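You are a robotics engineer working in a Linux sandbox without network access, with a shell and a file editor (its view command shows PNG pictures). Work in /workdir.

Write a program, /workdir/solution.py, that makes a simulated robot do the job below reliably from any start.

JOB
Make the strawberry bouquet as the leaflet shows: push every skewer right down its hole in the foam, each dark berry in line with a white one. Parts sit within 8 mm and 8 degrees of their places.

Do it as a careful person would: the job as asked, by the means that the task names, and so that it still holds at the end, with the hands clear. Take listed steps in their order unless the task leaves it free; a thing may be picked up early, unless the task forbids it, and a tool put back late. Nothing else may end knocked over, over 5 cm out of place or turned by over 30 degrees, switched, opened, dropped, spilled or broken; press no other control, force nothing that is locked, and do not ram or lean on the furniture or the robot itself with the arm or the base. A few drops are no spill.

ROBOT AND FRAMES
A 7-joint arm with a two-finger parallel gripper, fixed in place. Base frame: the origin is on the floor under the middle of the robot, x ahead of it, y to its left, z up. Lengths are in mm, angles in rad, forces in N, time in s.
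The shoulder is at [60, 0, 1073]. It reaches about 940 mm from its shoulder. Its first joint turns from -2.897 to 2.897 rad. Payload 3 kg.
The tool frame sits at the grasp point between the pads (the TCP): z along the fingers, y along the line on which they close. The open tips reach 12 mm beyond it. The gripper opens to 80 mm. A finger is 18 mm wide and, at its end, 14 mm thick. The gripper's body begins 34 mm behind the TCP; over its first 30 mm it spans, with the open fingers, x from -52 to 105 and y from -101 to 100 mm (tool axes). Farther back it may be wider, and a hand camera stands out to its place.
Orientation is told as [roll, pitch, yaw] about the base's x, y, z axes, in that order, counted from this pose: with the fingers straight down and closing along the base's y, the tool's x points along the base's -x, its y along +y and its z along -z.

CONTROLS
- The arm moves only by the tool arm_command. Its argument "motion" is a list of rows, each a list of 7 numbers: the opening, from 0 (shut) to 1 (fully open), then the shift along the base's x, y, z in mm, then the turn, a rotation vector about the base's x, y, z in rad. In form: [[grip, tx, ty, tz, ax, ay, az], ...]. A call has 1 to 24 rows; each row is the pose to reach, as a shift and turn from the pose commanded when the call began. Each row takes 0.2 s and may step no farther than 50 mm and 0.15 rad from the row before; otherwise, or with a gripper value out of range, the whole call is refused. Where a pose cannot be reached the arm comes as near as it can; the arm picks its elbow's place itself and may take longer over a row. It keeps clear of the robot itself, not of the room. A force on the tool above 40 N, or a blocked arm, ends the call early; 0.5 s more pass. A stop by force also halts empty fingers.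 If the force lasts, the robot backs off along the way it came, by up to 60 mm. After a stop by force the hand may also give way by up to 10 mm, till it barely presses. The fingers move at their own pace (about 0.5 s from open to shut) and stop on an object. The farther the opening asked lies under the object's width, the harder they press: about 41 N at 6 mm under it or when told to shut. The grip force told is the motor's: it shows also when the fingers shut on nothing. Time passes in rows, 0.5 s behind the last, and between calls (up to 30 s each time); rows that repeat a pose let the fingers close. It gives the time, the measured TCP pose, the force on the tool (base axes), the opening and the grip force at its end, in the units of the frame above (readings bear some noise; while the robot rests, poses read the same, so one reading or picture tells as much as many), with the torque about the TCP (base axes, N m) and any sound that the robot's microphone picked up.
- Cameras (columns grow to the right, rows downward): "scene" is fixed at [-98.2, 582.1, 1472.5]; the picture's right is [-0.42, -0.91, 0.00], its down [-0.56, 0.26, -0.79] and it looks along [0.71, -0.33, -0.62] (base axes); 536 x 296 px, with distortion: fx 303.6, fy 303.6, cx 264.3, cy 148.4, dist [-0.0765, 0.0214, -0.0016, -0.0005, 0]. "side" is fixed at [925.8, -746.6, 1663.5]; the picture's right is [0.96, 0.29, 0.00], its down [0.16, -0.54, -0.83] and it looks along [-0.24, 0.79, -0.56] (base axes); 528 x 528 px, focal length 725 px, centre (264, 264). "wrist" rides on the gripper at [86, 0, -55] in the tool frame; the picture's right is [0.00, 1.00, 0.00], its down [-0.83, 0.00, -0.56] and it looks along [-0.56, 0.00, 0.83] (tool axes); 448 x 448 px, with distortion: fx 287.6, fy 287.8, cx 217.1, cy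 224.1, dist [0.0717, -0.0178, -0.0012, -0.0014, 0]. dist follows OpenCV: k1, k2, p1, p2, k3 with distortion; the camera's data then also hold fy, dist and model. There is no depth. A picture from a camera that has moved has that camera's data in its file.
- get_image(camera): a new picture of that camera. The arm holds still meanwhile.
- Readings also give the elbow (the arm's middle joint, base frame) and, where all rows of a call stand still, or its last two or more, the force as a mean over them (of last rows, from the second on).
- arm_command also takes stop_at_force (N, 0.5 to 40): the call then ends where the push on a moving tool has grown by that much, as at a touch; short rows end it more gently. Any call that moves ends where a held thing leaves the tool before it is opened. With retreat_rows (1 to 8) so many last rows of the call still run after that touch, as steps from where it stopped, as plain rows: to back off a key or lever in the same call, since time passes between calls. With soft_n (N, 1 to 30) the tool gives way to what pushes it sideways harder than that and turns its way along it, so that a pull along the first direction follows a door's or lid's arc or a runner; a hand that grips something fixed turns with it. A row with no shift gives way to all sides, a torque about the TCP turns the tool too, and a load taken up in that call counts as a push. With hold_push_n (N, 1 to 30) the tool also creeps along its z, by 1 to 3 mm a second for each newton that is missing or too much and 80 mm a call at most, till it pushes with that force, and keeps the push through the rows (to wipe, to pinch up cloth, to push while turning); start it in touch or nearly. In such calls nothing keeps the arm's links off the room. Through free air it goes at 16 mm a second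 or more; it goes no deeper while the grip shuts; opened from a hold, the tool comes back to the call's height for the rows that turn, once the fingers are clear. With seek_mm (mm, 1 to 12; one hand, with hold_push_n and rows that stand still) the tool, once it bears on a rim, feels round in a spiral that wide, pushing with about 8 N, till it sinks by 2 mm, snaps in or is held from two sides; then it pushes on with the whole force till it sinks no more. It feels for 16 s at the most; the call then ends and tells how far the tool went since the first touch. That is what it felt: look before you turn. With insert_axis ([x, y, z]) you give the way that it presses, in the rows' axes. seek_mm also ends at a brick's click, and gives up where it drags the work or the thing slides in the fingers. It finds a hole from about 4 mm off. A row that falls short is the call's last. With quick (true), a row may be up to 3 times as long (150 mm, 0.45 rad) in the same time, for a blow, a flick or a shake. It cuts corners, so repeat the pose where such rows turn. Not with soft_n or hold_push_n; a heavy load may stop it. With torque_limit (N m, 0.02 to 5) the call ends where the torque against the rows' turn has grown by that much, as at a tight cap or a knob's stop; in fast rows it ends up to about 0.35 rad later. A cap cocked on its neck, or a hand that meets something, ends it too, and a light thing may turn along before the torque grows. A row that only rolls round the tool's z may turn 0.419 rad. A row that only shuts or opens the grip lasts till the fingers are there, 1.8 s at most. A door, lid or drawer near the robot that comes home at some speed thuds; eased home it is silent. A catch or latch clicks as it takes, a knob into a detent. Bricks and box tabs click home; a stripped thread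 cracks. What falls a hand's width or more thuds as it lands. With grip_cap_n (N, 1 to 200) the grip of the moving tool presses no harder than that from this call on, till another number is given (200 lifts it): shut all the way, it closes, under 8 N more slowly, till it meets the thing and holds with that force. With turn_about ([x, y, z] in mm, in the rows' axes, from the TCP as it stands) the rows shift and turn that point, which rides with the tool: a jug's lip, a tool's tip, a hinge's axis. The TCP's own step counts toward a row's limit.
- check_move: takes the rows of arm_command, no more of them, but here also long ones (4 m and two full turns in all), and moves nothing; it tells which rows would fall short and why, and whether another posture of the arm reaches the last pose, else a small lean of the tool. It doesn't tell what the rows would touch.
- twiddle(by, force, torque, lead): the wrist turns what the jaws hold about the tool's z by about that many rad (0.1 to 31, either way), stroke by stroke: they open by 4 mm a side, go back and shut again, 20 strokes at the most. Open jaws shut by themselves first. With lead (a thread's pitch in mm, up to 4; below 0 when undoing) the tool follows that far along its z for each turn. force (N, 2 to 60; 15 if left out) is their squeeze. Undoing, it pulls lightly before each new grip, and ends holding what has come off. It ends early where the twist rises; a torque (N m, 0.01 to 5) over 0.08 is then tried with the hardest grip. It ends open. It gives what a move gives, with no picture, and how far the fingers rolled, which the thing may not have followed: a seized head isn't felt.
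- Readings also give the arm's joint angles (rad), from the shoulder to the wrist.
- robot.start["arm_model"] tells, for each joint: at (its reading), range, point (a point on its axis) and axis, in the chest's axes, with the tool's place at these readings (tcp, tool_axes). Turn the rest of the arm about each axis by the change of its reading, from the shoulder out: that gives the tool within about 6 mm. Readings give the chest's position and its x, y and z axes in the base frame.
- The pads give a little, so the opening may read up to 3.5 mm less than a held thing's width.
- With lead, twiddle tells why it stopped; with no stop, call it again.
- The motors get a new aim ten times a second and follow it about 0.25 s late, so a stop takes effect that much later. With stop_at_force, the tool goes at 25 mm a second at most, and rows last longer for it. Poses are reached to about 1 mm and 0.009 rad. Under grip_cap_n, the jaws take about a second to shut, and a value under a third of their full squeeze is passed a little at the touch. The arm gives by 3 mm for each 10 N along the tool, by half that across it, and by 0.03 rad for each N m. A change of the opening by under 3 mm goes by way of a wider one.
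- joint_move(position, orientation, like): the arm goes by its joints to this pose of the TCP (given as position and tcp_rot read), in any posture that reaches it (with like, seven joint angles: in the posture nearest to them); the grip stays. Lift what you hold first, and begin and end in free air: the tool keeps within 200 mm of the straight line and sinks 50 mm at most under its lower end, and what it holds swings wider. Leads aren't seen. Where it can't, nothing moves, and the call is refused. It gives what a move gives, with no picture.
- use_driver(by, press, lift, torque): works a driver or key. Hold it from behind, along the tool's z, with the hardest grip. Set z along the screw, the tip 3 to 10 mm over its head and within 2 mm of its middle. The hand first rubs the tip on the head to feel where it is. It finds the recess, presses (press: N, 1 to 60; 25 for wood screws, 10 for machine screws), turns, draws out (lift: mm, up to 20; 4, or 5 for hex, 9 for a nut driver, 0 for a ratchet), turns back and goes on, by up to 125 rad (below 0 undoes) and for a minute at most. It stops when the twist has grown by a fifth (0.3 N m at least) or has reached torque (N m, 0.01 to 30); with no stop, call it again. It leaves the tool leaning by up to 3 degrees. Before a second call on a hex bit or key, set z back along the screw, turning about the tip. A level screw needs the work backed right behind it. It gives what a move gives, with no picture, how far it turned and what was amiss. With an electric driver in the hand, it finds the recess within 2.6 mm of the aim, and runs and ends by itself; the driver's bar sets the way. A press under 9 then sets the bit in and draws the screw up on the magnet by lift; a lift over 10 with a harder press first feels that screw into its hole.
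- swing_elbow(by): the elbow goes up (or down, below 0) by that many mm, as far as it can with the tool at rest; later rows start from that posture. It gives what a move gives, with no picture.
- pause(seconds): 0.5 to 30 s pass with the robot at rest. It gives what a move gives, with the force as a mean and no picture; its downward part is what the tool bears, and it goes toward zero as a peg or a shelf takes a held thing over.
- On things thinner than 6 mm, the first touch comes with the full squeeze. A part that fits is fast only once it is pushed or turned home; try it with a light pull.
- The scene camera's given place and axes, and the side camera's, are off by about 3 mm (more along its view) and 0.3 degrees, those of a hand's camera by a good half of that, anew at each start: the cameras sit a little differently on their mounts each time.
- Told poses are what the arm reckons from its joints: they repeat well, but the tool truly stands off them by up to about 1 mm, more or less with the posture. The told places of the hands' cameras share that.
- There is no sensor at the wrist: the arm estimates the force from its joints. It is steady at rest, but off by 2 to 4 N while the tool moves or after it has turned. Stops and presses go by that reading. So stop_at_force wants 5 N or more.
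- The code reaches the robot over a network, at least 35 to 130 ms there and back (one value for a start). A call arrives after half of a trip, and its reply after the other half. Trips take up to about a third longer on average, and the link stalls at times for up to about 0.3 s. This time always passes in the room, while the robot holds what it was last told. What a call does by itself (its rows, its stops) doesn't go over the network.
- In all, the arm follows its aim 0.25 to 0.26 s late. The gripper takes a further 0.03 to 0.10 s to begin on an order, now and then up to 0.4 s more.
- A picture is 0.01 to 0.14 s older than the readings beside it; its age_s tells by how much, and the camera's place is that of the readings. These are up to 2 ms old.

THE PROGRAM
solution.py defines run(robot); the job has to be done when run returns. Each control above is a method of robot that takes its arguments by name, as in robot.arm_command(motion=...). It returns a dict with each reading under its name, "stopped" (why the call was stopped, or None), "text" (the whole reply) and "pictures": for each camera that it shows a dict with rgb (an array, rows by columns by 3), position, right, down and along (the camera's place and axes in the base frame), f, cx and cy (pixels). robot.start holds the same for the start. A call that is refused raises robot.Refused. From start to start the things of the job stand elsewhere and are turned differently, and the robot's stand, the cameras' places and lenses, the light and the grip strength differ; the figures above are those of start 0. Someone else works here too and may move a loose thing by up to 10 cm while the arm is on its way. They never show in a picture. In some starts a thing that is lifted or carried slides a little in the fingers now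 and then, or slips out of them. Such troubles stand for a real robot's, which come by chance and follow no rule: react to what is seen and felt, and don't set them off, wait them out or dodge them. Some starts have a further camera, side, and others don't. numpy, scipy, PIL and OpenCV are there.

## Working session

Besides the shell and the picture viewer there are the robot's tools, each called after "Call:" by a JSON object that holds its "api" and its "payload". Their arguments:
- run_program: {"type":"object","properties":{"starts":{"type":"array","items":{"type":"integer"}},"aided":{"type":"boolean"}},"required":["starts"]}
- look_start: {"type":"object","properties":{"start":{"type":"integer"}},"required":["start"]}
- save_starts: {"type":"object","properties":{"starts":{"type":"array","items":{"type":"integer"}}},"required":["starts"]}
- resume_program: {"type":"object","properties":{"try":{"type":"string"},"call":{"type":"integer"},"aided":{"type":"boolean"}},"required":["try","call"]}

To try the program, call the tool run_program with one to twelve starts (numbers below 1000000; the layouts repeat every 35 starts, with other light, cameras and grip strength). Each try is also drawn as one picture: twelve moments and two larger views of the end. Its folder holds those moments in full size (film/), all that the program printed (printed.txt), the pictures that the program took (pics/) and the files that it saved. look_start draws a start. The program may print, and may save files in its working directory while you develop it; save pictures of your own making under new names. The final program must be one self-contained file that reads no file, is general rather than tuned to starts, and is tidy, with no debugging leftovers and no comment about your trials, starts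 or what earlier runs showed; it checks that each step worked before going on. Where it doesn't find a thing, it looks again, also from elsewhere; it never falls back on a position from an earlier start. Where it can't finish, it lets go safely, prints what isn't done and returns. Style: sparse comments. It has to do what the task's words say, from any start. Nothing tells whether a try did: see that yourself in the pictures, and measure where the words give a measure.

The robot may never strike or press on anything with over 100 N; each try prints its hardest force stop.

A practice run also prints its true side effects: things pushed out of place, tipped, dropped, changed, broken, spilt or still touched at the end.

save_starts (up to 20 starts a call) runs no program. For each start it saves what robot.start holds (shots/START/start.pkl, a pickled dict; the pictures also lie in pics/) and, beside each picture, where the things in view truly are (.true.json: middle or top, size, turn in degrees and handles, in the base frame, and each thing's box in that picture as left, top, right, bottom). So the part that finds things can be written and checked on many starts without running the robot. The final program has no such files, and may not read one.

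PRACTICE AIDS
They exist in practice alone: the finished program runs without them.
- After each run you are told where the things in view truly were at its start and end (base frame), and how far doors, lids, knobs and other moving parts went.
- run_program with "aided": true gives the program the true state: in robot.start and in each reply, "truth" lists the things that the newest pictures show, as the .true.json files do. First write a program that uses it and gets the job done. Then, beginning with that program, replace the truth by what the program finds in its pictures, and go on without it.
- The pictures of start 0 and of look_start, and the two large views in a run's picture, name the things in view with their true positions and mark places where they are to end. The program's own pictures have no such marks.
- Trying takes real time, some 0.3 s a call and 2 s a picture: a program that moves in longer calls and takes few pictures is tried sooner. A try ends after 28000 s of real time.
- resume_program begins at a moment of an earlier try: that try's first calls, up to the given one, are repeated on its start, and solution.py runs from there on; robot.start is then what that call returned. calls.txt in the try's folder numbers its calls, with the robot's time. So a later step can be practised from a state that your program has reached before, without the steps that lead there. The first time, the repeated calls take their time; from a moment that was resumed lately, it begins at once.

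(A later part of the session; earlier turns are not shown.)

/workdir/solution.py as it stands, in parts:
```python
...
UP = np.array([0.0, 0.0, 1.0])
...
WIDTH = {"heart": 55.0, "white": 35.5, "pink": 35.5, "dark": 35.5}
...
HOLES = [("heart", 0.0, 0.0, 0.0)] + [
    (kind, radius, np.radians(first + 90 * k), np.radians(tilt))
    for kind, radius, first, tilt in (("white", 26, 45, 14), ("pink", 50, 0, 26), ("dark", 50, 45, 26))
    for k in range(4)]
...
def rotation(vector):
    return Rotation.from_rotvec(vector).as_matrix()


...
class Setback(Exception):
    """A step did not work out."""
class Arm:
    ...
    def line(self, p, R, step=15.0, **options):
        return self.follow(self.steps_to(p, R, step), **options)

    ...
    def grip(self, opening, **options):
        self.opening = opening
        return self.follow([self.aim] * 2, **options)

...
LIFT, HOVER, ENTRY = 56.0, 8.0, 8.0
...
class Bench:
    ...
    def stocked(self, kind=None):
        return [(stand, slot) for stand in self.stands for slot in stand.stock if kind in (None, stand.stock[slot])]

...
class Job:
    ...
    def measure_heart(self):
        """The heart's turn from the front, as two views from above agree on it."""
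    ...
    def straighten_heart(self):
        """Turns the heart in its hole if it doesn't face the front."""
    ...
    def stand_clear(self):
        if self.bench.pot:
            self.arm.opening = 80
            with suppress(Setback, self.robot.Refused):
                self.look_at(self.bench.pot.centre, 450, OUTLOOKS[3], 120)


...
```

```bash
cd /workdir && ls && cat mk.sh && cat src/x_slid.py && cat src/e_job.py
```

```text
base.py
chk15.py
dev.py
ed.py
final_v1.py
final_v2.py
final_v3.py
lost.py
lv.py
m1.py
m2.py
m3.py
m_13.png
m_525013.png
m_525013b.png
m_h.png
m_l.png
mk.sh
mont.py
mounts.pkl
ov.py
pics
rep.py
runs
seq.py
shots
slides.py
solution.py
src
src_bak1
src_bak2
src_bak3
src_bak4
start0
study.py
sv.py
t1.py
t10.py
t11.py
t12.py
t13.py
t14.py
t15.py
t2.py
t20.py
t21.py
t22.py
t3.py
t4.py
t5.py
t6.py
t7.py
t8.py
t9.py
util.py
v
cd /workdir; cat src/[a-f]_*.py > solution.py; [ "$1" = final ] || cat src/x_log.py >> solution.py; python3 -c "import ast;ast.parse(open('solution.py').read())"


_slide, _n = Job.slide, [0]
def slide(self, p, R, skewer, rises, step, **o):
    if self.held and tuple(rises) == (0, LIFT):
        _n[0] += 1
        if _n[0] % 2:
            d = (17, 8, 12, 21, 10, 15, 19)[(_n[0] // 2 + int(self.bench.pot.centre[0])) % 7]
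            print("staged", skewer.kind, d, end=": ")
            self.arm.grip(WIDTH[skewer.kind] + 8); _slide(self, p, R, skewer, (0, d), step); self.arm.grip(0)
            rises = (d, LIFT)
    return _slide(self, p, R, skewer, rises, step, **o)
Job.slide = slide
LIFT, HOVER, ENTRY = 56.0, 8.0, 8.0
GRIP_FORCE = 18
PATIENCE = 5  # setbacks in a row before giving up
SEARCHES = 3  # vain searches for a skewer before going on without it
# Ways to look at a thing: the tool's lean away from the robot and to the left, and its roll.
OUTLOOKS = ((0, 0, 0.0), (0.3, 0.2, -1.5), (0.1, -0.3, 1.4), (0.35, 0, -3.0), (-0.25, 0, 0.0), (0.1, 0.4, -0.7))


@dataclass(eq=False)
class Option:
    """A way to take or place a skewer; short is how far above its seat the fingers must let go."""
    cost: float
    spin: float
    short: float = 0.0


class Bench:
    """What is known of the pot, the stands and the skewers, and the choice of grasps among them."""

    def __init__(self, planner):
        self.planner = planner
        self.pot, self.stands, self.filled = None, [], set()

    @property
    def table(self):
        return self.pot.centre[2] - FOAM_HEIGHT

    def free_holes(self, kind):
        return [hole for hole, entry in enumerate(HOLES) if entry[0] == kind and hole not in self.filled]

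    def stocked(self, kind=None):
        return [(stand, slot) for stand in self.stands for slot in stand.stock if kind in (None, stand.stock[slot])]

    def skewers(self, without=None):
        return ([self.pot.seat(hole) for hole in self.filled if hole != without]
                + [stand.seat(slot, stand.stock[slot]) for stand, slot in self.stocked() if (stand, slot) != without])

    def heads(self, without=None):
        return np.vstack([NO_BALLS] + [balls_at(s.below_top([20]), 27) if s.kind == "heart" else s.head_balls()
                                       for s in self.skewers(without)])

    def balls(self, without=None):
        return np.vstack([thing.balls() for thing in (self.pot, *self.stands, *self.skewers(without))])

    def options(self, target, held, balls, opening, rises):
        """For each feasible spin about the target: its strain, and the gaps at these rises along the axis."""
        spins = np.zeros(1) if target.kind == "heart" else np.radians(np.arange(0, 360, 10))
        P, R = target.tool_poses(held, spins)
        strain = np.maximum(self.planner.strain(P, R), self.planner.strain(P + rises[-1] * target.axis, R, 12))
        keep = np.isfinite(strain)
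        gaps = np.zeros((0, len(rises))) if not keep.any() else np.stack(
            [self.planner.clearance(P[keep] + rise * target.axis, R[keep], balls, opening) for rise in rises], 1)
        return spins[keep], strain[keep], gaps

    def best_pick(self, target, held, balls):
        spins, strain, gaps = self.options(target, held, balls, WIDTH[target.kind] + 18, [0, LIFT])
        gaps = gaps.min(1)
        costs = strain + 0.7 * np.maximum(18 - gaps, 0) + 2 * np.maximum(6 - gaps, 0)
        return min((Option(c, s) for c, s, gap in zip(costs, spins, gaps) if gap > 1),
                   key=lambda o: o.cost, default=None)

    def best_put(self, hole, held, balls):
        depth = hole_depth(hole)
        rises = [0, depth - 27, depth - 18, depth + HOVER]
        spins, strain, gaps = self.options(self.pot.seat(hole), held, balls, WIDTH[held.kind] + 10, rises)
        gaps = np.minimum.accumulate(gaps[:, ::-1], 1)[:, :0:-1]
        costs = strain[:, None] + np.maximum(13 - gaps, 0) + 2 * np.maximum(6 - gaps, 0) + [0, 8, 12]
        return min((Option(costs[i, j], spins[i], rises[j]) for i, j in np.argwhere(gaps > 0)),
                   key=lambda o: o.cost, default=None)

    def choose(self, kind, variety):
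        """The next skewer of this kind, its grasp, the spin to take it at and its hole; the hardest first."""
        places, holes = self.stocked(kind), self.free_holes(kind)
        costs, plans = np.full((len(places), len(holes)), 1e4), {}
        all_balls, others = self.balls(), [self.balls(place) for place in places]
        in_view = np.degrees(np.arcsin(95 / (LENGTH[kind] - WAIST[kind])))
        for lean in np.arange(-20, in_view - 4, 5):
            awkward = 0.06 * abs(lean) + 0.6 * max(lean - in_view + 13, -10 - lean, 0)
            awkward += variety * self.planner.random.random()
            for side in (1, -1) if kind == "heart" else (1,):
                held = gripped(kind, np.radians(lean), side)
                picks = [self.best_pick(stand.seat(slot, kind), held, balls)
                         for (stand, slot), balls in zip(places, others)]
                puts = [self.best_put(hole, held, all_balls) for hole in holes]
                for i, j in np.ndindex(costs.shape):
                    if picks[i] and puts[j] and awkward + picks[i].cost + puts[j].cost < costs[i, j]:
                        costs[i, j] = awkward + picks[i].cost + puts[j].cost
                        plans[i, j] = places[i], held, picks[i].spin, holes[j]
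        pairs = [pair for pair in zip(*linear_sum_assignment(costs)) if pair in plans]
        if not pairs:
            raise Setback(f"no {kind} skewer can be taken to a free hole")
        return plans[max(pairs, key=lambda pair: costs[pair] + 5 * variety * self.planner.random.random())]

    def reach_for(self, hole, skewer):
        """The tool's pose for grasping a skewer that stands in this hole."""
        balls = self.balls(hole)
        grasps = [gripped(skewer.kind, np.radians(lean), side) for lean in range(-20, 45, 10) for side in (1, -1)]
        ways = [(option, held) for held in grasps if (option := self.best_put(hole, held, balls))]
        if not ways:
            raise Setback(f"a {skewer.kind} skewer in the foam is out of reach")
        option, held = min(ways, key=lambda way: way[0].cost)
        return skewer.tool_poses(held, option.spin)

    def plainness(self, eyes, tips):
        """How far the lines of sight through a held tip pass from all that could hide or mimic it."""
        pot, ring = self.pot, heading(np.arange(48) * np.pi / 24)
        clutter = [self.heads() + [0, 0, 0, 3], balls_at(pot.mouths(), MOUTH_RADIUS + 1)]
        clutter += [balls_at(pot.centre + (RIM_RADIUS - 2) * ring + rise * UP, 7) for rise in (4, -14)]
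        clutter += [stand.balls() + [0, 0, 0, 10] for stand in self.stands]
        clutter += [balls_at(s.below_top(np.arange(45, LENGTH[s.kind] - 42, 6)), 3) for s in self.skewers()]
        ways = tips - eyes
        foam, table = (eyes + ways * (z - eyes[:, 2:]) / np.minimum(ways[:, 2:], -1)
                       for z in (pot.centre[2], self.table))
        ends = np.where(np.linalg.norm(foam - pot.centre, axis=1, keepdims=True) < RIM_RADIUS, foam, table)
        astray = np.linalg.norm((ends - pot.centre)[:, :2], axis=1)
        return sight_gap(eyes, ends, np.vstack(clutter)), astray


class Job:
    def __init__(self, robot):
        self.robot, self.arm = robot, Arm(robot)
        model, chest = robot.start["arm_model"], np.array(robot.start["chest position"], float)
        self.planner = Planner(chest + np.array(model["point"][1]) @ np.array(robot.start["chest axes"]))
        self.bench = Bench(self.planner)
        self.mount, self.cast = np.zeros(6), None
        self.held = None  # the skewer in the fingers, in the tool's frame
        self.grip_record = None  # a view and the opening when its head's place there was last known
        self.origin = None  # the stand and slot that it came from
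        self.searches = Counter()  # for each kind, how often one was sought in vain
        self.doubt = Counter()  # for each slot, how much speaks against a skewer in it

    # Moving and looking

    def look(self):
        return View(self.robot.get_image(camera="wrist")["pictures"]["wrist"], self.mount, self.cast)

    def expect(self, moved):
        if self.held and self.arm.width < WIDTH[self.held.kind] / 2:
            kind, self.held = self.held.kind, None
            raise Setback(f"the {kind} skewer left the fingers")
        if not moved:
            raise Setback(f"the arm fell short ({self.arm.reply['stopped'] or 'out of reach'})")

    def go(self, p, R, needed=True):
        arm, bench = self.arm, self.bench
        balls, floor = (bench.balls(), bench.pot.centre[2] + 8) if bench.pot else (np.zeros((1, 4)), 0)
        path = self.planner.path(arm.aim, (p, R), balls, floor, max(arm.opening, arm.width), self.held)
        if path:
            self.expect(arm.travel(*path))
        elif needed:
            raise Setback("there is no clear way for the hand")

    def slide(self, p, R, skewer, rises, step, **options):
        """Moves along the skewer's axis between two rises above the pose (p, R)."""
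        rises = np.linspace(*rises, int(abs(rises[1] - rises[0]) / step) + 2)
        poses = [self.planner.within_reach(p + rise * skewer.axis, R, skewer.tip + rise * skewer.axis)
                 for rise in rises]
        return self.arm.follow(self.arm.steps_to(*poses[0], step) + poses[1:], **options)

    def look_at(self, target, distance, outlook, margin=30):
        """Takes the camera at least this far from the target, clear of everything, and looks."""
        out = unit((target - self.planner.shoulder) * [1, 1, 0])
        z = outlook[0] * out + outlook[1] * np.cross(UP, out) - UP
        for extra in range(0, 300, 15):
            p, R = self.planner.viewpoint(target, distance + extra, z, np.clip(outlook[2], -3.1, 1.6))
            if not self.bench.pot or self.planner.clearance(p[None], R[None], self.bench.balls(), 80,
                                                            self.held)[0] > margin:
                break
        self.go(p, R, needed=False)
        if not self.held and np.linalg.norm(self.arm.p - p) < 10:
            self.arm.raise_elbow(bearing_of(self.planner.wrist(p, R[:, 2])[0] - self.planner.shoulder))
        return self.look()

    def in_the_way(self, without=None):
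        balls = [self.bench.heads(without), pad_balls(self.arm.p, self.arm.R, self.arm.width)]
        return np.vstack(balls + ([self.held.placed(self.arm.p, self.arm.R).balls()] if self.held else []))

    # Finding the pot, the stands and the skewers

    def survey(self):
        base, bench = self.planner.shoulder, self.bench
        for turn, radius in ((25, 680), (-20, 680), (65, 680), (-60, 680), (5, 520), (45, 520), (-40, 520)):
            view = self.look_at(base + radius * heading(np.radians(turn)) - 300 * UP, 620, OUTLOOKS[0])
            bench.pot = find_pot(view, (base[2] - 320, base[2] - 120))
            if bench.pot:
                break
        else:
            raise Setback("the pot is nowhere to be seen")
        sightings, views = [(view, *sight_holes(view, bench.pot, NO_BALLS))], [view]
        for outlook in OUTLOOKS[2], OUTLOOKS[4], OUTLOOKS[1], OUTLOOKS[3]:
            views.append(self.look_at(bench.pot.centre, 270, outlook))
            pot = find_pot(views[-1], bench.pot.centre[2] + np.array([-40, 40]))
            if pot:
                sightings.append((views[-1], *sight_holes(views[-1], self.settle_pot(pot), NO_BALLS)))
        if len(sightings) < 4:
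            raise Setback("the pot's holes don't show from enough sides")
        bench.pot, self.mount = calibrate(sightings, bench.pot)
        self.cast = np.median([view.cast for view in views], axis=0)
        self.find_stands(views)
        # The heart faces the robot across the line of the stands.
        left, right = (f(bench.stands, key=lambda s: bearing_of(s.centre - base)) for f in (max, min))
        line = bearing_of(right.centre - left.centre)
        bench.pot.yaw = line + wrap(bench.pot.yaw - line, np.pi / 2)
        for stand in bench.stands:
            stand.yaw = line + wrap(stand.yaw - line, np.pi)

    def settle_pot(self, pot):
        pot.yaw = self.bench.pot.yaw + wrap(pot.yaw - self.bench.pot.yaw, np.pi / 2)
        self.bench.pot = pot
        return pot

    def find_stands(self, views):
        bench = self.bench
        bench.stands, level = [], bench.table + STAND_SIZE[2]
        offset = bench.pot.centre - self.planner.shoulder
        further = [self.planner.shoulder + rotation(turn * UP) @ offset for turn in (0.45, -0.45, 0.9, -0.9, 0)]

        def is_new(block):
            return all(np.linalg.norm(block.centre - s.centre) > STAND_SIZE[1] for s in bench.stands)

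        while len(bench.stands) < 2:
            if not views and not further:
                raise Setback("the two stands are nowhere to be seen")
            view = views.pop(0) if views else self.look_at(further.pop(0), 520, OUTLOOKS[0])
            for block in wooden_blocks(view, level):
                stand = track_stand(view, block, NO_BALLS)
                if stand and is_new(stand):
                    bench.stands.append(stand)

    def watch_stand(self, stand, outlook):
        """Looks at a stand and brings its place up to date."""
        for attempt, outlook in enumerate((outlook, *OUTLOOKS)):
            view = self.look_at(stand.centre + 60 * UP, 340 + 40 * attempt, outlook, 60)
            blocks = [b for b in wooden_blocks(view, stand.centre[2]) if np.linalg.norm(b.centre - stand.centre) < 170]
            for guess in (stand, *blocks):
                found = track_stand(view, guess, self.in_the_way() if guess is stand else NO_BALLS)
                if found:
                    stand.centre, stand.yaw = found.centre, stand.yaw + wrap(found.yaw - stand.yaw, np.pi)
                    return view
        raise Setback("a stand is no longer to be seen")

    def take_stock(self):
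        """Finds which skewer is in which slot, from more and more sides until none is missing."""
        bench, fits = self.bench, {}
        wanted = {kind: len(bench.free_holes(kind)) for kind in ORDER}
        looks = [(kind, turn) for kind in filter(wanted.get, ORDER)
                 for turn in np.radians(range(-90, 90, 10) if kind == "heart" else [0])]
        for count, outlook in enumerate(OUTLOOKS, 1):
            for stand in bench.stands[::(-1) ** count]:
                view = self.watch_stand(stand, outlook)
< truncated lines 322-366 >
... UP))
        shift, fit = locate_head(self.look(), target, np.eye(3), [(-9, 9), (-9, 9), (-.7, .7)], self.in_the_way(place))
        if fit < 0.3:
            self.doubt[place] += 0.15
            raise Setback(f"the {kind} skewer is not in its slot")
        target.axis = unit(target.waist + shift - target.tip)
        p = p + shift
        self.expect(self.slide(p, R, target, (LIFT, 0), 12))
        arm.grip(0, grip_cap_n=GRIP_FORCE)
        if abs(arm.width - WIDTH[kind]) > 5:
            self.doubt[place] += 0.15
            raise Setback(f"the fingers missed the {kind} skewer")
        self.held, self.grip_record = target.seen_from(arm.p, arm.R), (self.look(), arm.width)
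        self.held.tip[1] -= self.held.waist[1]
        self.origin = place
        del stand.stock[slot]
        self.expect(self.slide(p, R, target, (0, LIFT), 10))
        self.check_hold(p, R, target)

    def check_hold(self, p, R, seat):
        """Sets a skewer that was grasped at (p, R) down again if it has slid toward the fingertips in the lift."""
        lifted = self.look()
        self.measure_head(lifted)
        slid, narrowed = LIFT - self.rise(seat), self.grip_record[1] - self.arm.width
        if slid > 6 or narrowed > 1.5:
            self.set_down(p + slid * seat.axis, R, seat, lifted)
            raise Setback(f"the {seat.kind} skewer slid in the fingers")

    def set_down(self, p, R, seat, hovering):
        """Lowers the held skewer into the slot under it; if its tip doesn't go in, it is raised and stays held."""
        if self.enter(p, R, seat, (self.rise(seat), SLOT_DEPTH - ENTRY), hovering):
            self.slide(p, R, seat, (SLOT_DEPTH - ENTRY, 0), 5, stop_at_force=10)
            self.held = None
        else:
            self.expect(self.slide(p, R, seat, (self.rise(seat), LIFT), 5))

    def measure_head(self, view):
        """Finds the held head anew if it has moved in the fingers."""
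        arm, (before, width) = self.arm, self.grip_record
        skewer = self.held.placed(arm.p, arm.R)
        if head_drift(before, view, skewer) < 4.5 and abs(arm.width - width) < 0.7:
            return
        shift, fit = locate_head(view, skewer, frame(skewer.axis, arm.R[:, 1]).T, [(-1.4, 1.4), (-3, 3), (-20, 10)],
                                 pad_balls(arm.p, arm.R, arm.width))
        if fit > 0.25:
            self.held = replace(self.held, tip=self.held.tip + shift @ arm.R)

    def measure_held(self, view):
        """Brings the held skewer's place in the fingers up to date; False if its tip doesn't show plainly."""
        arm = self.arm
        for _ in range(2):
            self.measure_head(view)
            skewer, shown = trace_stick(view, self.held.placed(arm.p, arm.R))
            if not shown or self.bench.plainness(view.eye[None], skewer.tip[None])[0][0] < 1.5:
                return False
            self.held = skewer.seen_from(arm.p, arm.R)
        return True

    def stage(self, p, R, attempt):
        """A pose near (p, R) from which the whole held stick shows, its tip against a plain ground."""
        span = np.r_[-130:-40:18, -40:41:8, 58:131:18]
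        shifts = np.stack(np.meshgrid(span, span, [5, 25, 60, 110]), -1).reshape(-1, 3)
        P, held = p + shifts, self.held
        P = P[(self.planner.stretch(P, R) < SPAN) & np.isfinite(self.planner.strain(P, R))]
        if not len(P):
            return p, R
        eyes, Rs = P + R @ CAMERA_PLACE, np.broadcast_to(R, (len(P), 3, 3))
        plain, astray = self.bench.plainness(eyes, P + R @ held.tip)
        shown = np.min([sight_gap(eyes, P + R @ point, self.bench.heads())
                        for point in held.below_top(np.linspace(50, LENGTH[held.kind], 7))], 0)
        gap = self.planner.clearance(P, Rs, self.bench.balls(), self.arm.width, held)
        wanted = 9 + 6 * attempt
        merit = (np.minimum(np.minimum(plain, shown - 2), wanted) + 2 * np.minimum(gap, 10)
                 - 0.05 * np.linalg.norm(P - p, axis=1) - 0.03 * np.maximum(astray - 150, 0))
        return P[merit.argmax()], R

    def plan_put(self, hole):
        """The hole, if need be another one, and the best way to it with the skewer as it now lies in the fingers."""
        balls = self.bench.balls()
        for hole in sorted(self.bench.free_holes(self.held.kind), key=lambda h: h != hole):
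            option = self.bench.best_put(hole, self.held, balls)
            if option:
                return hole, option
        raise Setback(f"the {self.held.kind} skewer can't be brought to a hole")

    def over_hole(self, hole, spin):
        seat = self.bench.pot.seat(hole)
        p, R = seat.tool_poses(self.held, spin)
        rise = (hole_depth(hole) + HOVER) * seat.axis
        return self.planner.within_reach(p + rise, R, seat.tip + rise)

    def insert(self, hole):
        arm, bench = self.arm, self.bench
        hole, option = self.plan_put(hole)
        roll = self.planner.roll(*self.over_hole(hole, option.spin))
        self.measure_held(self.watch_pot(roll))
        unseen = 0
        for _ in range(10):
            hole, option = self.plan_put(hole)
            expected = self.held
            self.go(*self.stage(*self.over_hole(hole, option.spin), unseen), needed=False)
            staged = self.look()
            if not self.measure_held(staged):
                unseen += 1
                continue
            if np.linalg.norm(self.held.tip - expected.tip) > 6:
                continue
            pot_seen = self.follow_pot(staged, 3)
            self.go(*self.over_hole(hole, option.spin))
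            hovering = self.look()
            if not (self.follow_pot(hovering, 3) or pot_seen):
                before = bench.pot
                self.watch_pot(roll)
                if np.linalg.norm(bench.pot.mouths() - before.mouths(), axis=1).max() > 2:
                    continue
                self.go(*self.over_hole(hole, option.spin))
                hovering = self.look()
            skewer = self.held.placed(arm.p, arm.R)
            if head_drift(staged, hovering, skewer) > 0.9:
                continue

            seat, depth = bench.pot.seat(hole), hole_depth(hole)
            p, R = seat.tool_poses(self.held, option.spin)
            if self.enter(p, R, seat, (depth + HOVER, depth - ENTRY), hovering):
                return self.push_home(hole, p, R, option.short)
            self.expect(self.slide(p, R, seat, (self.rise(seat), depth + HOVER), 5))
        raise Setback(f"the {self.held.kind} skewer doesn't find its hole")

    def enter(self, p, R, seat, rises, hovering):
        """Leads the tip into a hole; False if it meets something, which stops the hand or shifts the head."""
        arm = self.arm
        lag = self.held.placed(*arm.aim).tip - self.held.placed(arm.p, arm.R).tip
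        free = self.slide(p + 0.7 * lag, R, seat, rises, 4, stop_at_force=8)
        self.expect(True)
        return free and head_drift(hovering, self.look(), self.held.placed(arm.p, arm.R)) < 3.5

    def rise(self, seat):
        return (self.held.placed(*self.arm.aim).tip - seat.tip) @ seat.axis

    def push_home(self, hole, p, R, short):
        arm, seat, depth = self.arm, self.bench.pot.seat(hole), hole_depth(hole)
        self.slide(p, R, seat, (depth - ENTRY, short or -3), 5, stop_at_force=16)
        rise, self.held = self.rise(seat), None
        arm.grip(WIDTH[seat.kind] + 10)
        self.bench.filled.add(hole)
        self.doubt[self.origin] = 1
        self.expect(self.slide(p, R, seat, (rise, max(depth + HOVER, rise + 44)), 10))
        if not self.press_down(hole, rise > 2):
            self.inspect([hole])

    def is_home(self, view, hole):
        """Whether the skewer is right down in its hole; None if its head doesn't show."""
        seat = self.bench.pot.seat(hole)
        shift, fit = locate_head(view, seat, frame(seat.axis, view.eye - seat.tip).T,
                                 [(-2, 2), (-seat.play, seat.play), (-seat.play, 42)], self.in_the_way(hole))
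        return bool(shift @ seat.axis < seat.play + 1) if fit > 0.3 else None

    def press_down(self, hole, anyway):
        """Presses a skewer down with the shut fingertips for as long as it stands high; True once it is home."""
        arm, seat, back = self.arm, self.bench.pot.seat(hole), self.arm.aim
        p, R = seat.below_top(0) - 12 * back[1][:, 2], back[1]
        start = (back[0] - p) @ seat.axis
        home = not anyway and self.is_home(self.look(), hole)
        for force in (10, 14, 18):
            if home is not False:
                break
            arm.grip(0)
            self.slide(p, R, seat, (start, -2), 5, stop_at_force=force)
            self.expect(self.slide(p, R, seat, ((arm.aim[0] - p) @ seat.axis, start), 10))
            arm.opening = WIDTH[seat.kind] + 10
            self.expect(arm.line(*back))
            home = self.is_home(self.look(), hole)
        return home

    def put_back(self):
        """Lowers the held skewer into the slot that it came from."""
        arm, bench, (stand, slot) = self.arm, self.bench, self.origin
        if self.held.placed(arm.p, arm.R).tip[2] < stand.centre[2]:
            return
        self.measure_held(self.watch_stand(stand, OUTLOOKS[0]))
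        for attempt in range(4):
            seat = stand.seat(slot, self.held.kind)
            option = bench.best_pick(seat, self.held, bench.balls())
            if not option:
                raise Setback(f"the {seat.kind} skewer can't be brought back to its slot")
            p, R = seat.tool_poses(self.held, option.spin)
            self.go(*self.stage(p + 2 * LIFT * UP, R, attempt), needed=False)
            self.measure_held(self.look())
            p, R = seat.tool_poses(self.held, option.spin)
            self.go(*self.planner.within_reach(p + LIFT * UP, R, seat.tip + LIFT * UP))
            hovering = self.look()
            self.set_down(p + slot_offset(hovering, seat.tip + SLOT_DEPTH * UP), R, seat, hovering)
            if not self.held:
                return

    def let_go(self):
        """Puts back what is held, opens the fingers and draws the hand back along them."""
        try:
            if self.held:
                self.put_back()
        except (Setback, self.robot.Refused) as setback:
            print(f"Setback: {setback}.")
        self.held = None
        self.arm.grip(max(self.arm.width + 10, 46))
        p, R = self.arm.aim
        self.arm.line(*self.planner.within_reach(p - 30 * R[:, 2] + 20 * UP, R, p), step=10)

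    # The whole bouquet

    def inspect(self, holes):
        """Looks from several sides whether these skewers are right down, and presses those in doubt."""
        bench, verdicts = self.bench, {hole: [] for hole in holes}
        for roll in (1.3, 0.0, -1.5, -2.9):
            view = self.watch_pot(roll)
            for hole in list(verdicts):
                verdicts[hole].append(self.is_home(view, hole))
                if verdicts[hole].count(True) == 2:
                    del verdicts[hole]
            if not verdicts:
                return
        for hole, seen in verdicts.items():
            seat = bench.pot.seat(hole)
            p, R = bench.reach_for(hole, seat)
            rise = (LIFT + 20) * seat.axis
            self.arm.opening = WIDTH[seat.kind] + 10
            self.go(*self.planner.within_reach(p + rise, R, seat.tip + rise))
            seen.append(self.press_down(hole, False in seen))
            if set(seen) == {None}:
                bench.filled.remove(hole)
            if True not in seen:
                raise Setback(f"a {seat.kind} skewer is not down in its hole")

    def measure_heart(self):
        """The heart's turn from the front, as two views from above agree on it."""
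        turns = []
        for distance, roll in ((210, -3.0), (260, -2.7), (180, -3.1), (310, -2.9)):
            seat = self.bench.pot.seat(0)
            outlook = (-0.4 * np.cos(roll), 0.4 * np.sin(roll), roll)
            turn = heart_turn(self.look_at(seat.waist, distance, outlook), seat)
            if turn is not None:
                if any(abs(turn - other) < np.radians(3) for other in turns):
                    return turn
                turns.append(turn)
        raise Setback("the heart doesn't show plainly")

    def straighten_heart(self):
        """Turns the heart in its hole if it doesn't face the front."""
        arm, bench = self.arm, self.bench
        for _ in range(3):
            turn, seat = self.measure_heart(), bench.pot.seat(0)
            if abs(turn) < np.radians(5):
                return
            turned = seat.turned(turn)
            p, R = bench.reach_for(0, turned)
            arm.opening = WIDTH["heart"] + 18
            self.go(*self.planner.within_reach(p + LIFT * UP, R, seat.tip))
            self.expect(self.slide(p, R, seat, (LIFT, 0), 10))
            arm.grip(0, grip_cap_n=GRIP_FORCE)
            p, R = seat.tool_poses(turned.seen_from(p, R), 0.0)
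            arm.line(p, R, step=4)
            arm.grip(WIDTH["heart"] + 18)
            self.expect(self.slide(p, R, seat, (0, LIFT), 10))
        raise Setback("the heart doesn't face the front")

    def build(self, variety):
        """Takes the bouquet from whatever state it is in to its end; variety shuffles the first choice."""
        bench = self.bench
        if len(bench.stands) < 2:
            self.survey()
        if len(bench.filled) < len(HOLES):
            self.take_stock()
        for kind in ORDER:
            while bench.stocked(kind):
                place, held, spin, hole = bench.choose(kind, variety)
                self.take(place, held, spin)
                self.insert(hole)
                variety = 0
            if bench.free_holes(kind):
                self.searches[kind] += 1
                if self.searches[kind] < SEARCHES:
                    raise Setback(f"no {kind} skewer is to be seen in the stands")
        self.inspect(bench.filled)
        if not bench.free_holes("heart"):
            self.straighten_heart()

    def stand_clear(self):
        if self.bench.pot:
            self.arm.opening = 80
            with suppress(Setback, self.robot.Refused):
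                self.look_at(self.bench.pot.centre, 450, OUTLOOKS[3], 120)


def run(robot):
    job, most, setbacks = Job(robot), 0, 0
    while setbacks < PATIENCE:
        try:
            job.build(variety=3 * max(setbacks - 1, 0))
            break
        except (Setback, robot.Refused) as setback:
            print(f"Setback: {setback}.")
            job.let_go()
            setbacks = 1 if len(job.bench.filled) > most else setbacks + 1
            most = max(most, len(job.bench.filled))
    job.stand_clear()
    missing = [f"{len(holes)} {kind}" for kind in ORDER if (holes := job.bench.free_holes(kind))]
    if missing:
        print(f"Not done: {', '.join(missing)} not in the foam.")
    elif setbacks == PATIENCE:
        print("Not done: the last check fails.")
    else:
        print("The bouquet is finished.")
```

```bash
cd /workdir && sed -n 218,285p src/e_job.py; cat chk15.py; cat src/x_log.py
```

```text
        def is_new(block):
            return all(np.linalg.norm(block.centre - s.centre) > STAND_SIZE[1] for s in bench.stands)

        while len(bench.stands) < 2:
            if not views and not further:
                raise Setback("the two stands are nowhere to be seen")
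            view = views.pop(0) if views else self.look_at(further.pop(0), 520, OUTLOOKS[0])
            for block in wooden_blocks(view, level):
                stand = track_stand(view, block, NO_BALLS)
                if stand and is_new(stand):
                    bench.stands.append(stand)

    def watch_stand(self, stand, outlook):
        """Looks at a stand and brings its place up to date."""
        for attempt, outlook in enumerate((outlook, *OUTLOOKS)):
            view = self.look_at(stand.centre + 60 * UP, 340 + 40 * attempt, outlook, 60)
            blocks = [b for b in wooden_blocks(view, stand.centre[2]) if np.linalg.norm(b.centre - stand.centre) < 170]
            for guess in (stand, *blocks):
                found = track_stand(view, guess, self.in_the_way() if guess is stand else NO_BALLS)
                if found:
                    stand.centre, stand.yaw = found.centre, stand.yaw + wrap(found.yaw - stand.yaw, np.pi)
                    return view
        raise Setback("a stand is no longer to be seen")

    def take_stock(self):
        """Finds which skewer is in which slot, from more and more sides until none is missing."""
        bench, fits = self.bench, {}
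        wanted = {kind: len(bench.free_holes(kind)) for kind in ORDER}
        looks = [(kind, turn) for kind in filter(wanted.get, ORDER)
                 for turn in np.radians(range(-90, 90, 10) if kind == "heart" else [0])]
        for count, outlook in enumerate(OUTLOOKS, 1):
            for stand in bench.stands[::(-1) ** count]:
                view = self.watch_stand(stand, outlook)
                pads, stand.stock, stand.turns = pad_balls(self.arm.p, self.arm.R, self.arm.width), {}, {}
                for slot in range(len(SLOTS)):
                    for kind, turn in looks:
                        skewer = stand.seat(slot, kind).turned(turn)
                        fit = locate_head(view, skewer, np.eye(3), [(-4, 4), (-4, 4), (-.5, .5)], pads)[1]
                        fits.setdefault((stand, slot, kind, turn), []).append(fit - self.doubt[stand, slot])
            scores = {key: np.median(values) if count > 2 else min(values) for key, values in fits.items()}
            for (stand, slot, kind, turn), score in sorted(scores.items(), key=lambda item: -item[1]):
                if score > 0.3 and slot not in stand.stock and len(bench.stocked(kind)) < wanted[kind]:
                    stand.stock[slot], stand.turns[slot] = kind, turn
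            if count > 1 and len(bench.stocked()) == sum(wanted.values()):
                return

    def follow_pot(self, view, least=4):
        pot = track_pot(view, self.bench.pot, self.in_the_way(), least)
        return pot and self.settle_pot(pot)

    def watch_pot(self, roll):
        """Looks at the pot and brings its place up to date."""
        bench = self.bench
        for attempt, outlook in enumerate(((0.2 - 0.2 * np.cos(roll), 0, roll), *OUTLOOKS)):
            view = self.look_at(bench.pot.centre, 330 + 25 * attempt, outlook)
            if self.follow_pot(view):
                return view
            pot = find_pot(view, bench.pot.centre[2] + np.array([-20, 20]))
            if pot:
                pot.centre = view.on_level(view.project(pot.centre), bench.pot.centre[2])[0]
                self.settle_pot(pot)
                if self.follow_pot(view):
                    return view
        raise Setback("the pot is no longer to be seen")

    # One skewer

    def take(self, place, held, spin):
import numpy as np
# pot x y yaw | heart x y yaw | 4 white | pink,dark alternating x4
D={35:"601 328 -67 603 327 -67 616 366 639 313 587 289 563 343 661 354 577 267 540 302 662 303 575 388 540 352 627 267 624 389",
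43:"691 -258 -106 692 -261 -106 672 -222 655 -278 727 -239 711 -294 628 -240 722 -316 672 -321 634 -290 710 -195 660 -201 754 -277 749 -227",
47:"631 272 -14 630 274 -14 651 236 596 251 666 293 610 307 695 256 687 306 615 208 664 215 646 335 597 328 567 288 574 239",
49:"651 312 -46 653 314 -46 650 271 653 353 692 312 610 312 604 267 650 246 606 359 653 377 699 357 717 311 697 264 586 313",
53:"676 316 -42 679 318 -42 635 314 675 358 717 319 678 275 725 273 742 320 633 267 611 313 628 360 673 382 720 366 680 251",
108:"612 334 -35 614 333 -35 606 374 652 340 571 326 619 293 575 280 623 269 558 372 601 398 650 387 677 344 666 296 547 323",
220:"648 273 -24 647 271 -24 686 287 633 312 610 258 662 235 708 246 671 212 588 300 625 335 621 214 709 297 675 333 587 250",
361:"622 353 -69 625 353 -69 660 337 606 315 639 390 584 369 561 329 649 413 598 414 562 379 646 292 682 327 683 377 596 293",
472:"639 329 -34 642 327 -35 632 369 680 337 599 321 646 288 694 292 704 341 603 274 652 264 585 366 627 393 676 383 575 316",
583:"631 350 -67 632 352 -66 594 365 616 312 647 388 670 335 571 324 608 289 658 290 570 374 605 410 656 411 692 376 692 325",
694:"581 298 -68 584 298 -68 565 261 598 336 619 282 543 315 642 322 641 272 605 237 607 358 557 359 555 238 520 274 521 325",
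805:"601 327 -66 601 330 -66 616 365 639 312 586 289 562 342 627 267 577 266 661 353 662 303 574 387 540 351 541 301 624 388"}
def chk(D):
  for s,t in D.items():
    v=np.array(t.split(),float); c=v[:2]; yaw=v[2]; P=v[6:].reshape(-1,2)-c
    K=['w']*4+['p','d']*4; worst=np.linalg.norm(v[3:5]-c); used=set()
    for k,p in zip(K,P):
        r,a0={'w':(40.6,45),'p':(65.5,0),'d':(65.5,45)}[k]
        d=[np.linalg.norm(r*np.array([np.cos(a),np.sin(a)])-p) for a in np.radians(yaw+a0+90*np.arange(4))]
        used.add((k,np.argmin(d))); worst=max(worst,min(d))
    b=np.degrees(np.arctan2(P[:,1],P[:,0]))
    line=max(min(abs((x-y+180)%360-180) for y in b[:4]) for x in b[5::2])
    print(s,'holes',len(used)+1,'worst mm %.1f'%worst,'heart deg',v[5]-yaw,'dark-white bearing deg %.1f'%line)
if __name__=='__main__': chk(D)


# ---- development logging
import pickle, time, sys, traceback
np.set_printoptions(suppress=True,precision=1,linewidth=200)
_run=run
def run(robot):
    LOG=[]; TXT=open('log.txt','w'); S=dict(t=0,truth=robot.start.get('truth'),job=None,hc=None)
    def say(*a): print('%.1f'%S['t'],*a,file=TXT,flush=True)
    def stack():
        f=sys._getframe(2); n=[]
        while f:
            if isinstance(f.f_locals.get('self'),Job) and f.f_code.co_name!='w': n.append(f.f_code.co_name)
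            f=f.f_back
        return '<'.join(n[:-1])
    def near(p): return min(S['truth'][1:],key=lambda t:np.linalg.norm(t['centre']-p))
    def terr():
        j=S['job']
        if not S['truth'] or not j or not j.held: return None
        k=j.held.placed(j.arm.p,j.arm.R); c=k.below_top(LENGTH[k.kind]/2)
        return (near(c)['centre']-c)@frame(k.axis,j.arm.R[:,1])
    def fmt(x):
        if isinstance(x,(float,np.floating)): return '%.2f'%x
        if isinstance(x,(tuple,list)): return '('+' '.join(map(fmt,x))+')'
        if isinstance(x,Skewer): return f'{x.kind}{x.tip}'
        if isinstance(x,(Pot,Stand)): return f'{x.centre}{np.degrees(x.yaw):.1f}'
        if isinstance(x,Option): return 'cost %.1f spin %.0f short %.0f'%(x.cost,np.degrees(x.spin),x.short)
        if isinstance(x,View): return 'view'
        if isinstance(x,np.ndarray) and x.ndim>1: return ''
        return str(x)
    class R:
        start=robot.start; Refused=robot.Refused
        def __getattr__(s,n):
            def call(**kw):
                o=getattr(robot,n)(**kw); S['t']=o.get('t',S['t']); old=S['truth']; S['truth']=o.get('truth'); j=S['job']; tag=stack(); S['n']=S.get('n',0)+1
                if old and S['truth'] and (np.linalg.norm(np.subtract(old[0]['centre'],S['truth'][0]['centre']))>1.5 or abs(old[0]['yaw']-S['truth'][0]['yaw'])>1.5): say('!! POT',old[0]['centre'],old[0]['yaw'],S['truth'][0]['centre'],S['truth'][0]['yaw'],tag)
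                if n=='get_image':
                    c=dict(o['pictures']['wrist']); c['rgb']=cv2.imencode('.png',c['rgb'])[1]
                    LOG.append(dict(tag=tag,n=S['n'],pic=c,truth=S['truth'],p=j.arm.p,R=j.arm.R,width=j.arm.width,filled=sorted(j.bench.filled),held=j.held and dict(vars(j.held)),mount=j.mount,
                        pot=j.bench.pot and dict(vars(j.bench.pot)),stands=[dict(vars(k),stock=dict(k.stock)) for k in j.bench.stands]))
                    say('PIC',S['n'],tag,'w',j.arm.width,'terr',terr())
                elif 'position' in o:
                    extra=[l for l in o['text'].split('\n') if not l.startswith(('t:','pos','tcp','wrist','mom','grip','fing','joint','elbow','chest','mean'))]
                    bad=extra or np.linalg.norm(o['wrist_force'])>14
                    say('!!' if bad else '  ',S['n'],n,tag,o['position'],'F',o['wrist_force'],'w',o['gripper_width'],'q',np.array(o['joint angles']),*extra)
                return o
            return call
    def spy(owner,name,after=None):
        f=owner[name] if isinstance(owner,dict) else getattr(owner,name)
        def w(*a,**k):
            t=time.process_time(); r=f(*a,**k); t=time.process_time()-t
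            if 'take_stock' not in stack() or name!='locate_head':
                if name!='path' or t>1 or r is None or r[2].min()<5: say('     ',name,fmt(r) if name!='path' else r and r[2].min(),'cpu %.1f'%t if t>.5 else '',after(*a) if after else '')
            return r
        owner.__setitem__(name,w) if isinstance(owner,dict) else setattr(owner,name,w)
    G=globals()
    for n in ('locate_head','trace_stick','head_drift','track_stand','find_pot','calibrate','heart_turn','fallen_skewers'):
        if n in G: spy(G,n)
    spy(G,'track_pot',lambda *a:S['truth'] and (S['truth'][0]['centre'][:2],S['truth'][0]['yaw']))
    spy(Planner,'path'); spy(Bench,'choose'); spy(Job,'plan_put'); spy(Job,'stage',lambda j,p,*a:p)
    spy(Job,'measure_held',lambda *a:terr()); spy(Job,'take_stock',lambda j:[k.stock for k in j.bench.stands])
    init=Job.__init__
    def ini(j,r): init(j,r); S['job']=j
    Job.__init__=ini
    sinit=Setback.__init__
    def si(e,*a): Exception.__init__(e,*a); say('!! SETBACK',*a,stack(),S['truth'] and [(t['name'][:4],t['centre'],t['tilt']) for t in S['truth'] if t.get('tilt',0)>35])
    Setback.__init__=si
    try: _run(R())
    except BaseException:
        say('!! CRASH',traceback.format_exc()); raise
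    finally:
        pickle.dump(LOG,open('log.pkl','wb')); say('END',S['truth'])
```

```bash
cd /workdir && cat src/a_geom.py; grep -n "class Arm" -A110 src/b_plan.py
```

```text
"""Builds the strawberry bouquet: heart, white, pink and dark berries, in the leaflet's order."""
from collections import Counter
from contextlib import suppress
from dataclasses import dataclass, field, replace

import cv2
import numpy as np
from scipy.optimize import least_squares, linear_sum_assignment
from scipy.spatial import cKDTree
from scipy.spatial.transform import Rotation

UP = np.array([0.0, 0.0, 1.0])
DOWNWARD = np.diag([-1.0, 1.0, -1.0])

# Sizes of the parts, in mm.
ORDER = ("heart", "white", "pink", "dark")
LENGTH = {"heart": 242.0, "white": 201.0, "pink": 166.0, "dark": 166.0}
WAIST = {"heart": 15.0, "white": 28.0, "pink": 28.0, "dark": 28.0}
WIDTH = {"heart": 55.0, "white": 35.5, "pink": 35.5, "dark": 35.5}
BERRY_PROFILE = np.array([(-1.7, 0), (-0.8, 4.2), (1.3, 7.7), (4.8, 10.6), (9.3, 13.1), (14.5, 15.5),
                          (19.7, 17.2), (25, 18.3), (30, 18.4), (35, 17.6), (39, 15.2), (41.2, 11), (42.5, 4)])
HEART_PROFILE = np.array([(4, 6), (3, 13), (5, 20), (11, 24), (19, 24), (27, 19), (35, 12), (43, 4)], float)
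FOAM_HEIGHT, RIM_HEIGHT, RIM_RADIUS = 128.0, 138.0, 74.0
STICK_RADIUS, MOUTH_RADIUS, HOLE_DROP = 1.75, 5.25, 46.0
STAND_SIZE = np.array([200.0, 124.0, 46.0])
SLOT_DEPTH = 40.0
SLOTS = np.array([(x, y) for x in (-75, 0, 75) for y in (-40, 40)] + [(-37.5, 0), (37.5, 0)])
# Kind, radius, bearing and outward tilt of each hole in the foam.
HOLES = [("heart", 0.0, 0.0, 0.0)] + [
    (kind, radius, np.radians(first + 90 * k), np.radians(tilt))
    for kind, radius, first, tilt in (("white", 26, 45, 14), ("pink", 50, 0, 26), ("dark", 50, 45, 26))
    for k in range(4)]

# The arm: link lengths, the shortest and longest shoulder-to-wrist span and the last joint's usable range.
UPPER_ARM, FOREARM, FOREARM_KINK = 326.6, 392.8, 0.212
FLANGE, WRIST_OFFSET = 207.0, 88.0
FOLDED, SPAN = 300.0, 715.0
ROLL_RANGE = (-3.36, 1.8)
PAD = np.array([0.0, 0.0, 3.5])
CAMERA_PLACE = np.array([85.1, 0.0, -55.6])
NO_BALLS = np.zeros((0, 4))


def unit(v):
    v = np.asarray(v, float)
    return v / np.maximum(np.linalg.norm(v, axis=-1, keepdims=True), 1e-9)


def dot(a, b):
    return (a * b).sum(-1)


def heading(angle):
    return np.stack([np.cos(angle), np.sin(angle), np.zeros_like(angle)], -1)


def frame(z, x):
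    """Axes (as columns) with the given z, and x as near to the given one as can be."""
    z = unit(z)
    x = unit(x - z * dot(z, x)[..., None])
    return np.stack(np.broadcast_arrays(x, np.cross(z, x), z), -1)


def wrap(angle, period):
    return (angle + period / 2) % period - period / 2


def bearing_of(v):
    return np.arctan2(v[1], v[0])


def rotation(vector):
    return Rotation.from_rotvec(vector).as_matrix()


def balls_at(points, radius):
    return np.c_[points, np.broadcast_to(radius, len(points))]


def gripped(kind, lean=0.0, side=1.0):
    """A skewer in the tool's frame, held by its waist, its tip leaning toward the camera's side."""
    axis = -np.array([np.sin(lean), 0, np.cos(lean)])
    return Skewer(kind, PAD - axis * (LENGTH[kind] - WAIST[kind]), axis, np.array([0, side, 0]))


@dataclass(eq=False)
class Skewer:
    """A berry pop or the heart pick; the axis runs from the tip to the head."""
    kind: str
    tip: np.ndarray
    axis: np.ndarray
    across: np.ndarray

    def below_top(self, depth):
        return self.tip + np.multiply.outer(LENGTH[self.kind] - np.asarray(depth, float), self.axis)

    @property
    def waist(self):
        return self.below_top(WAIST[self.kind])

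    @property
    def play(self):
        """How far its head can sway while it stands in a hole."""
        return 0.035 * (LENGTH[self.kind] - WAIST[self.kind])

    def placed(self, p, R):
        return Skewer(self.kind, p + R @ self.tip, R @ self.axis, R @ self.across)

    def seen_from(self, p, R):
        return self.placed(-R.T @ p, R.T)

    def turned(self, angle):
        return replace(self, across=rotation(angle * self.axis) @ self.across)

    def tool_poses(self, held, spins):
        """The tool's poses that put a held skewer onto this one, turned about its axis by each spin."""
        R = frame(self.axis, self.across) @ rotation(np.multiply.outer(spins, UP)) @ frame(held.axis, held.across).T
        return self.tip - R @ held.tip, R

    def head_balls(self):
        if self.kind != "heart":
            return balls_at(self.below_top([8, 17, 29]), [9, 15, 18.5])
        middle, side = self.below_top(HEART_PROFILE[:, 0]), np.outer(HEART_PROFILE[:, 1], self.across)
        return balls_at(np.r_[middle + side, middle - side], 3.5)

    def balls(self):
        return np.r_[self.head_balls(), balls_at(self.below_top(np.arange(52, LENGTH[self.kind] - 50, 15)), 4)]


@dataclass(eq=False)
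class Pot:
    centre: np.ndarray  # middle of the foam's top
    yaw: float

    def mouths(self):
        radius, bearing = np.array([h[1:3] for h in HOLES]).T
        return self.centre + radius[:, None] * heading(self.yaw + bearing)

    def seat(self, hole):
        """The skewer that belongs in this hole, pushed right down."""
        kind, _, bearing, tilt = HOLES[hole]
        axis = np.sin(tilt) * heading(self.yaw + bearing) + np.cos(tilt) * UP
        return Skewer(kind, self.mouths()[hole] - axis * hole_depth(hole), axis, heading(self.yaw))

    def balls(self):
        ring = heading(np.arange(24) * np.pi / 12)
        rim = self.centre + RIM_RADIUS * ring + (RIM_HEIGHT - FOAM_HEIGHT - 4) * UP
        body = self.centre - np.outer([72, 100], UP)
        return np.r_[balls_at(rim, 4), balls_at(body, [68, 62])]


def hole_depth(hole):
    return HOLE_DROP / np.cos(HOLES[hole][3])


@dataclass(eq=False)
class Stand:
    centre: np.ndarray  # middle of the top face
    yaw: float
    stock: dict = field(default_factory=dict)  # the kind of skewer in each slot
    turns: dict = field(default_factory=dict)  # its turn there

    def at(self, local):
        return self.centre + np.asarray(local) @ frame(UP, heading(self.yaw)).T

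    def corners(self):
        return self.at(STAND_SIZE * [(x, y, z) for x in (-.5, .5) for y in (-.5, .5) for z in (0, -1)])

    def seat(self, slot, kind):
        return Skewer(kind, self.at([*SLOTS[slot], -SLOT_DEPTH]), UP, heading(self.yaw + self.turns.get(slot, 0)))

    def balls(self):
        grid = [(x, y, -20) for x in (-81, -40, 0, 40, 81) for y in (-43, 0, 43)]
        return balls_at(self.at(grid), 23)


183:class Arm:
184-    """Moves the tool, keeping track of the commanded (aim) and the measured pose."""
185-
186-    def __init__(self, robot):
187-        self.robot = robot
188-        self.read(robot.start)
189-        self.aim = (self.p, self.R)
190-        self.opening = self.width
191-
192-    def read(self, reply):
193-        self.reply = reply
194-        self.p = np.array(reply["position"], float)
195-        self.R = Rotation.from_euler("xyz", reply["tcp_rot"]).as_matrix() @ DOWNWARD
196-        self.width = reply["gripper_width"]
197-
198-    def follow(self, poses, **options):
199-        """Runs through the poses, one a row; False if the arm was stopped or fell short."""
200-        for first in range(0, len(poses), 24):
201-            part = poses[first:first + 24]
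202-            p0, R0 = self.aim
203-            rows = [[min(self.opening / 80, 1.0), *(p - p0), *Rotation.from_matrix(R @ R0.T).as_rotvec()]
204-                    for p, R in part]
205-            self.read(self.robot.arm_command(motion=np.array(rows).tolist(), **options))
206-            self.aim = part[-1]
207-            if self.reply["stopped"] or "out of reach" in self.reply["text"]:
208-                self.aim = (self.p, self.R)
209-                return False
210-        return True
211-
212-    def steps_to(self, p, R, step):
213-        p0, R0 = self.aim
214-        turn = Rotation.from_matrix(R @ R0.T).as_rotvec()
215-        count = int(max(np.linalg.norm(p - p0) / step, np.linalg.norm(turn) / min(0.12, step / 150))) + 1
216-        return [(p0 + share * (p - p0), rotation(share * turn) @ R0) for share in np.arange(1, count + 1) / count]
217-
218-    def line(self, p, R, step=15.0, **options):
219-        return self.follow(self.steps_to(p, R, step), **options)
220-
221-    def travel(self, P, R, gap, **options):
222-        """Follows a planned path, more slowly where it is tight."""
223-        P, R = np.r_[[self.aim[0]], P], np.r_[[self.aim[1]], R]
224-        turns = Rotation.from_matrix(R[1:] @ R[:-1].transpose(0, 2, 1)).magnitude()
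225-        effort = np.maximum(np.linalg.norm(np.diff(P, axis=0), axis=1) / 44, turns / 0.13)
226-        effort /= np.clip(gap / 45, 0.22, 1)
227-        poses, spent = [], 0.0
228-        for k, more in enumerate(effort):
229-            if spent + more > 1:
230-                poses.append((P[k], R[k]))
231-                spent = 0.0
232-            spent += more
233-        return self.follow(poses + [(P[-1], R[-1])], **options)
234-
235-    def grip(self, opening, **options):
236-        self.opening = opening
237-        return self.follow([self.aim] * 2, **options)
238-
239-    def raise_elbow(self, bearing):
240-        """Brings a sagging elbow back over the line to the wrist; needs free air around the hand."""
241-        joints = list(self.reply["joint angles"])
242-        if abs(joints[2]) > 0.45:
243-            joints[0], joints[2], joints[4] = float(bearing), 0.0, 0.0
244-            try:
245-                self.read(self.robot.joint_move(position=self.reply["position"],
246-                                                orientation=self.reply["tcp_rot"], like=joints))
247-            except self.robot.Refused:
248-                self.read(self.robot.swing_elbow(by=200))
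249-            self.aim = (self.p, self.R)
250-
251-
```

```bash
cd /workdir && cat > src/x_heart.py <<'EOF'


_slide, _n = Job.slide, [0]
def slide(self, p, R, skewer, rises, step, **o):
    if self.held and tuple(rises) == (0, LIFT) and skewer.kind == "heart":
        _n[0] += 1
        k = int(self.bench.pot.centre[0])
        if _n[0] == 1:
            a = (30, -60, 45, -25, 80, -40)[k % 6]
            Q = rotation(np.radians(a) * UP)
            _slide(self, p, R, skewer, (0, 25), step)
            ok = self.arm.line(skewer.tip + Q @ (p - skewer.tip) + 25 * UP, Q @ R)
            _slide(self, skewer.tip + Q @ (p - skewer.tip), Q @ R, skewer, (25, 0), step)
            self.held = None
            raise Setback(f"staged turn {a} {ok}")
        if _n[0] == 2:
            d = (8, 12, 10)[k % 3]
            print("staged slide", d, end=": ")
            self.arm.grip(WIDTH[skewer.kind] + 8); _slide(self, p, R, skewer, (0, d), step); self.arm.grip(0)
            rises = (d, LIFT)
    return _slide(self, p, R, skewer, rises, step, **o)
Job.slide = slide
class Enough(Exception): pass
_insert, _stock = Job.insert, Job.take_stock
def insert(self, hole):
    _insert(self, hole)
    print("placed", HOLES[hole][0])
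    print("turn", np.degrees(self.measure_heart()))
    self.straighten_heart(); self.stand_clear()
    raise Enough
def take_stock(self):
    _stock(self)
    print("stock", len(self.bench.stocked()), [round(np.degrees(s.turns[k])) for s, k in self.bench.stocked("heart")])
Job.insert, Job.take_stock = insert, take_stock
_run = run
def run(robot):
    with suppress(Enough): _run(robot)
EOF
sh mk.sh final && cp solution.py final_v4.py && cat src/x_heart.py >> solution.py
```

```text
(no output)
```

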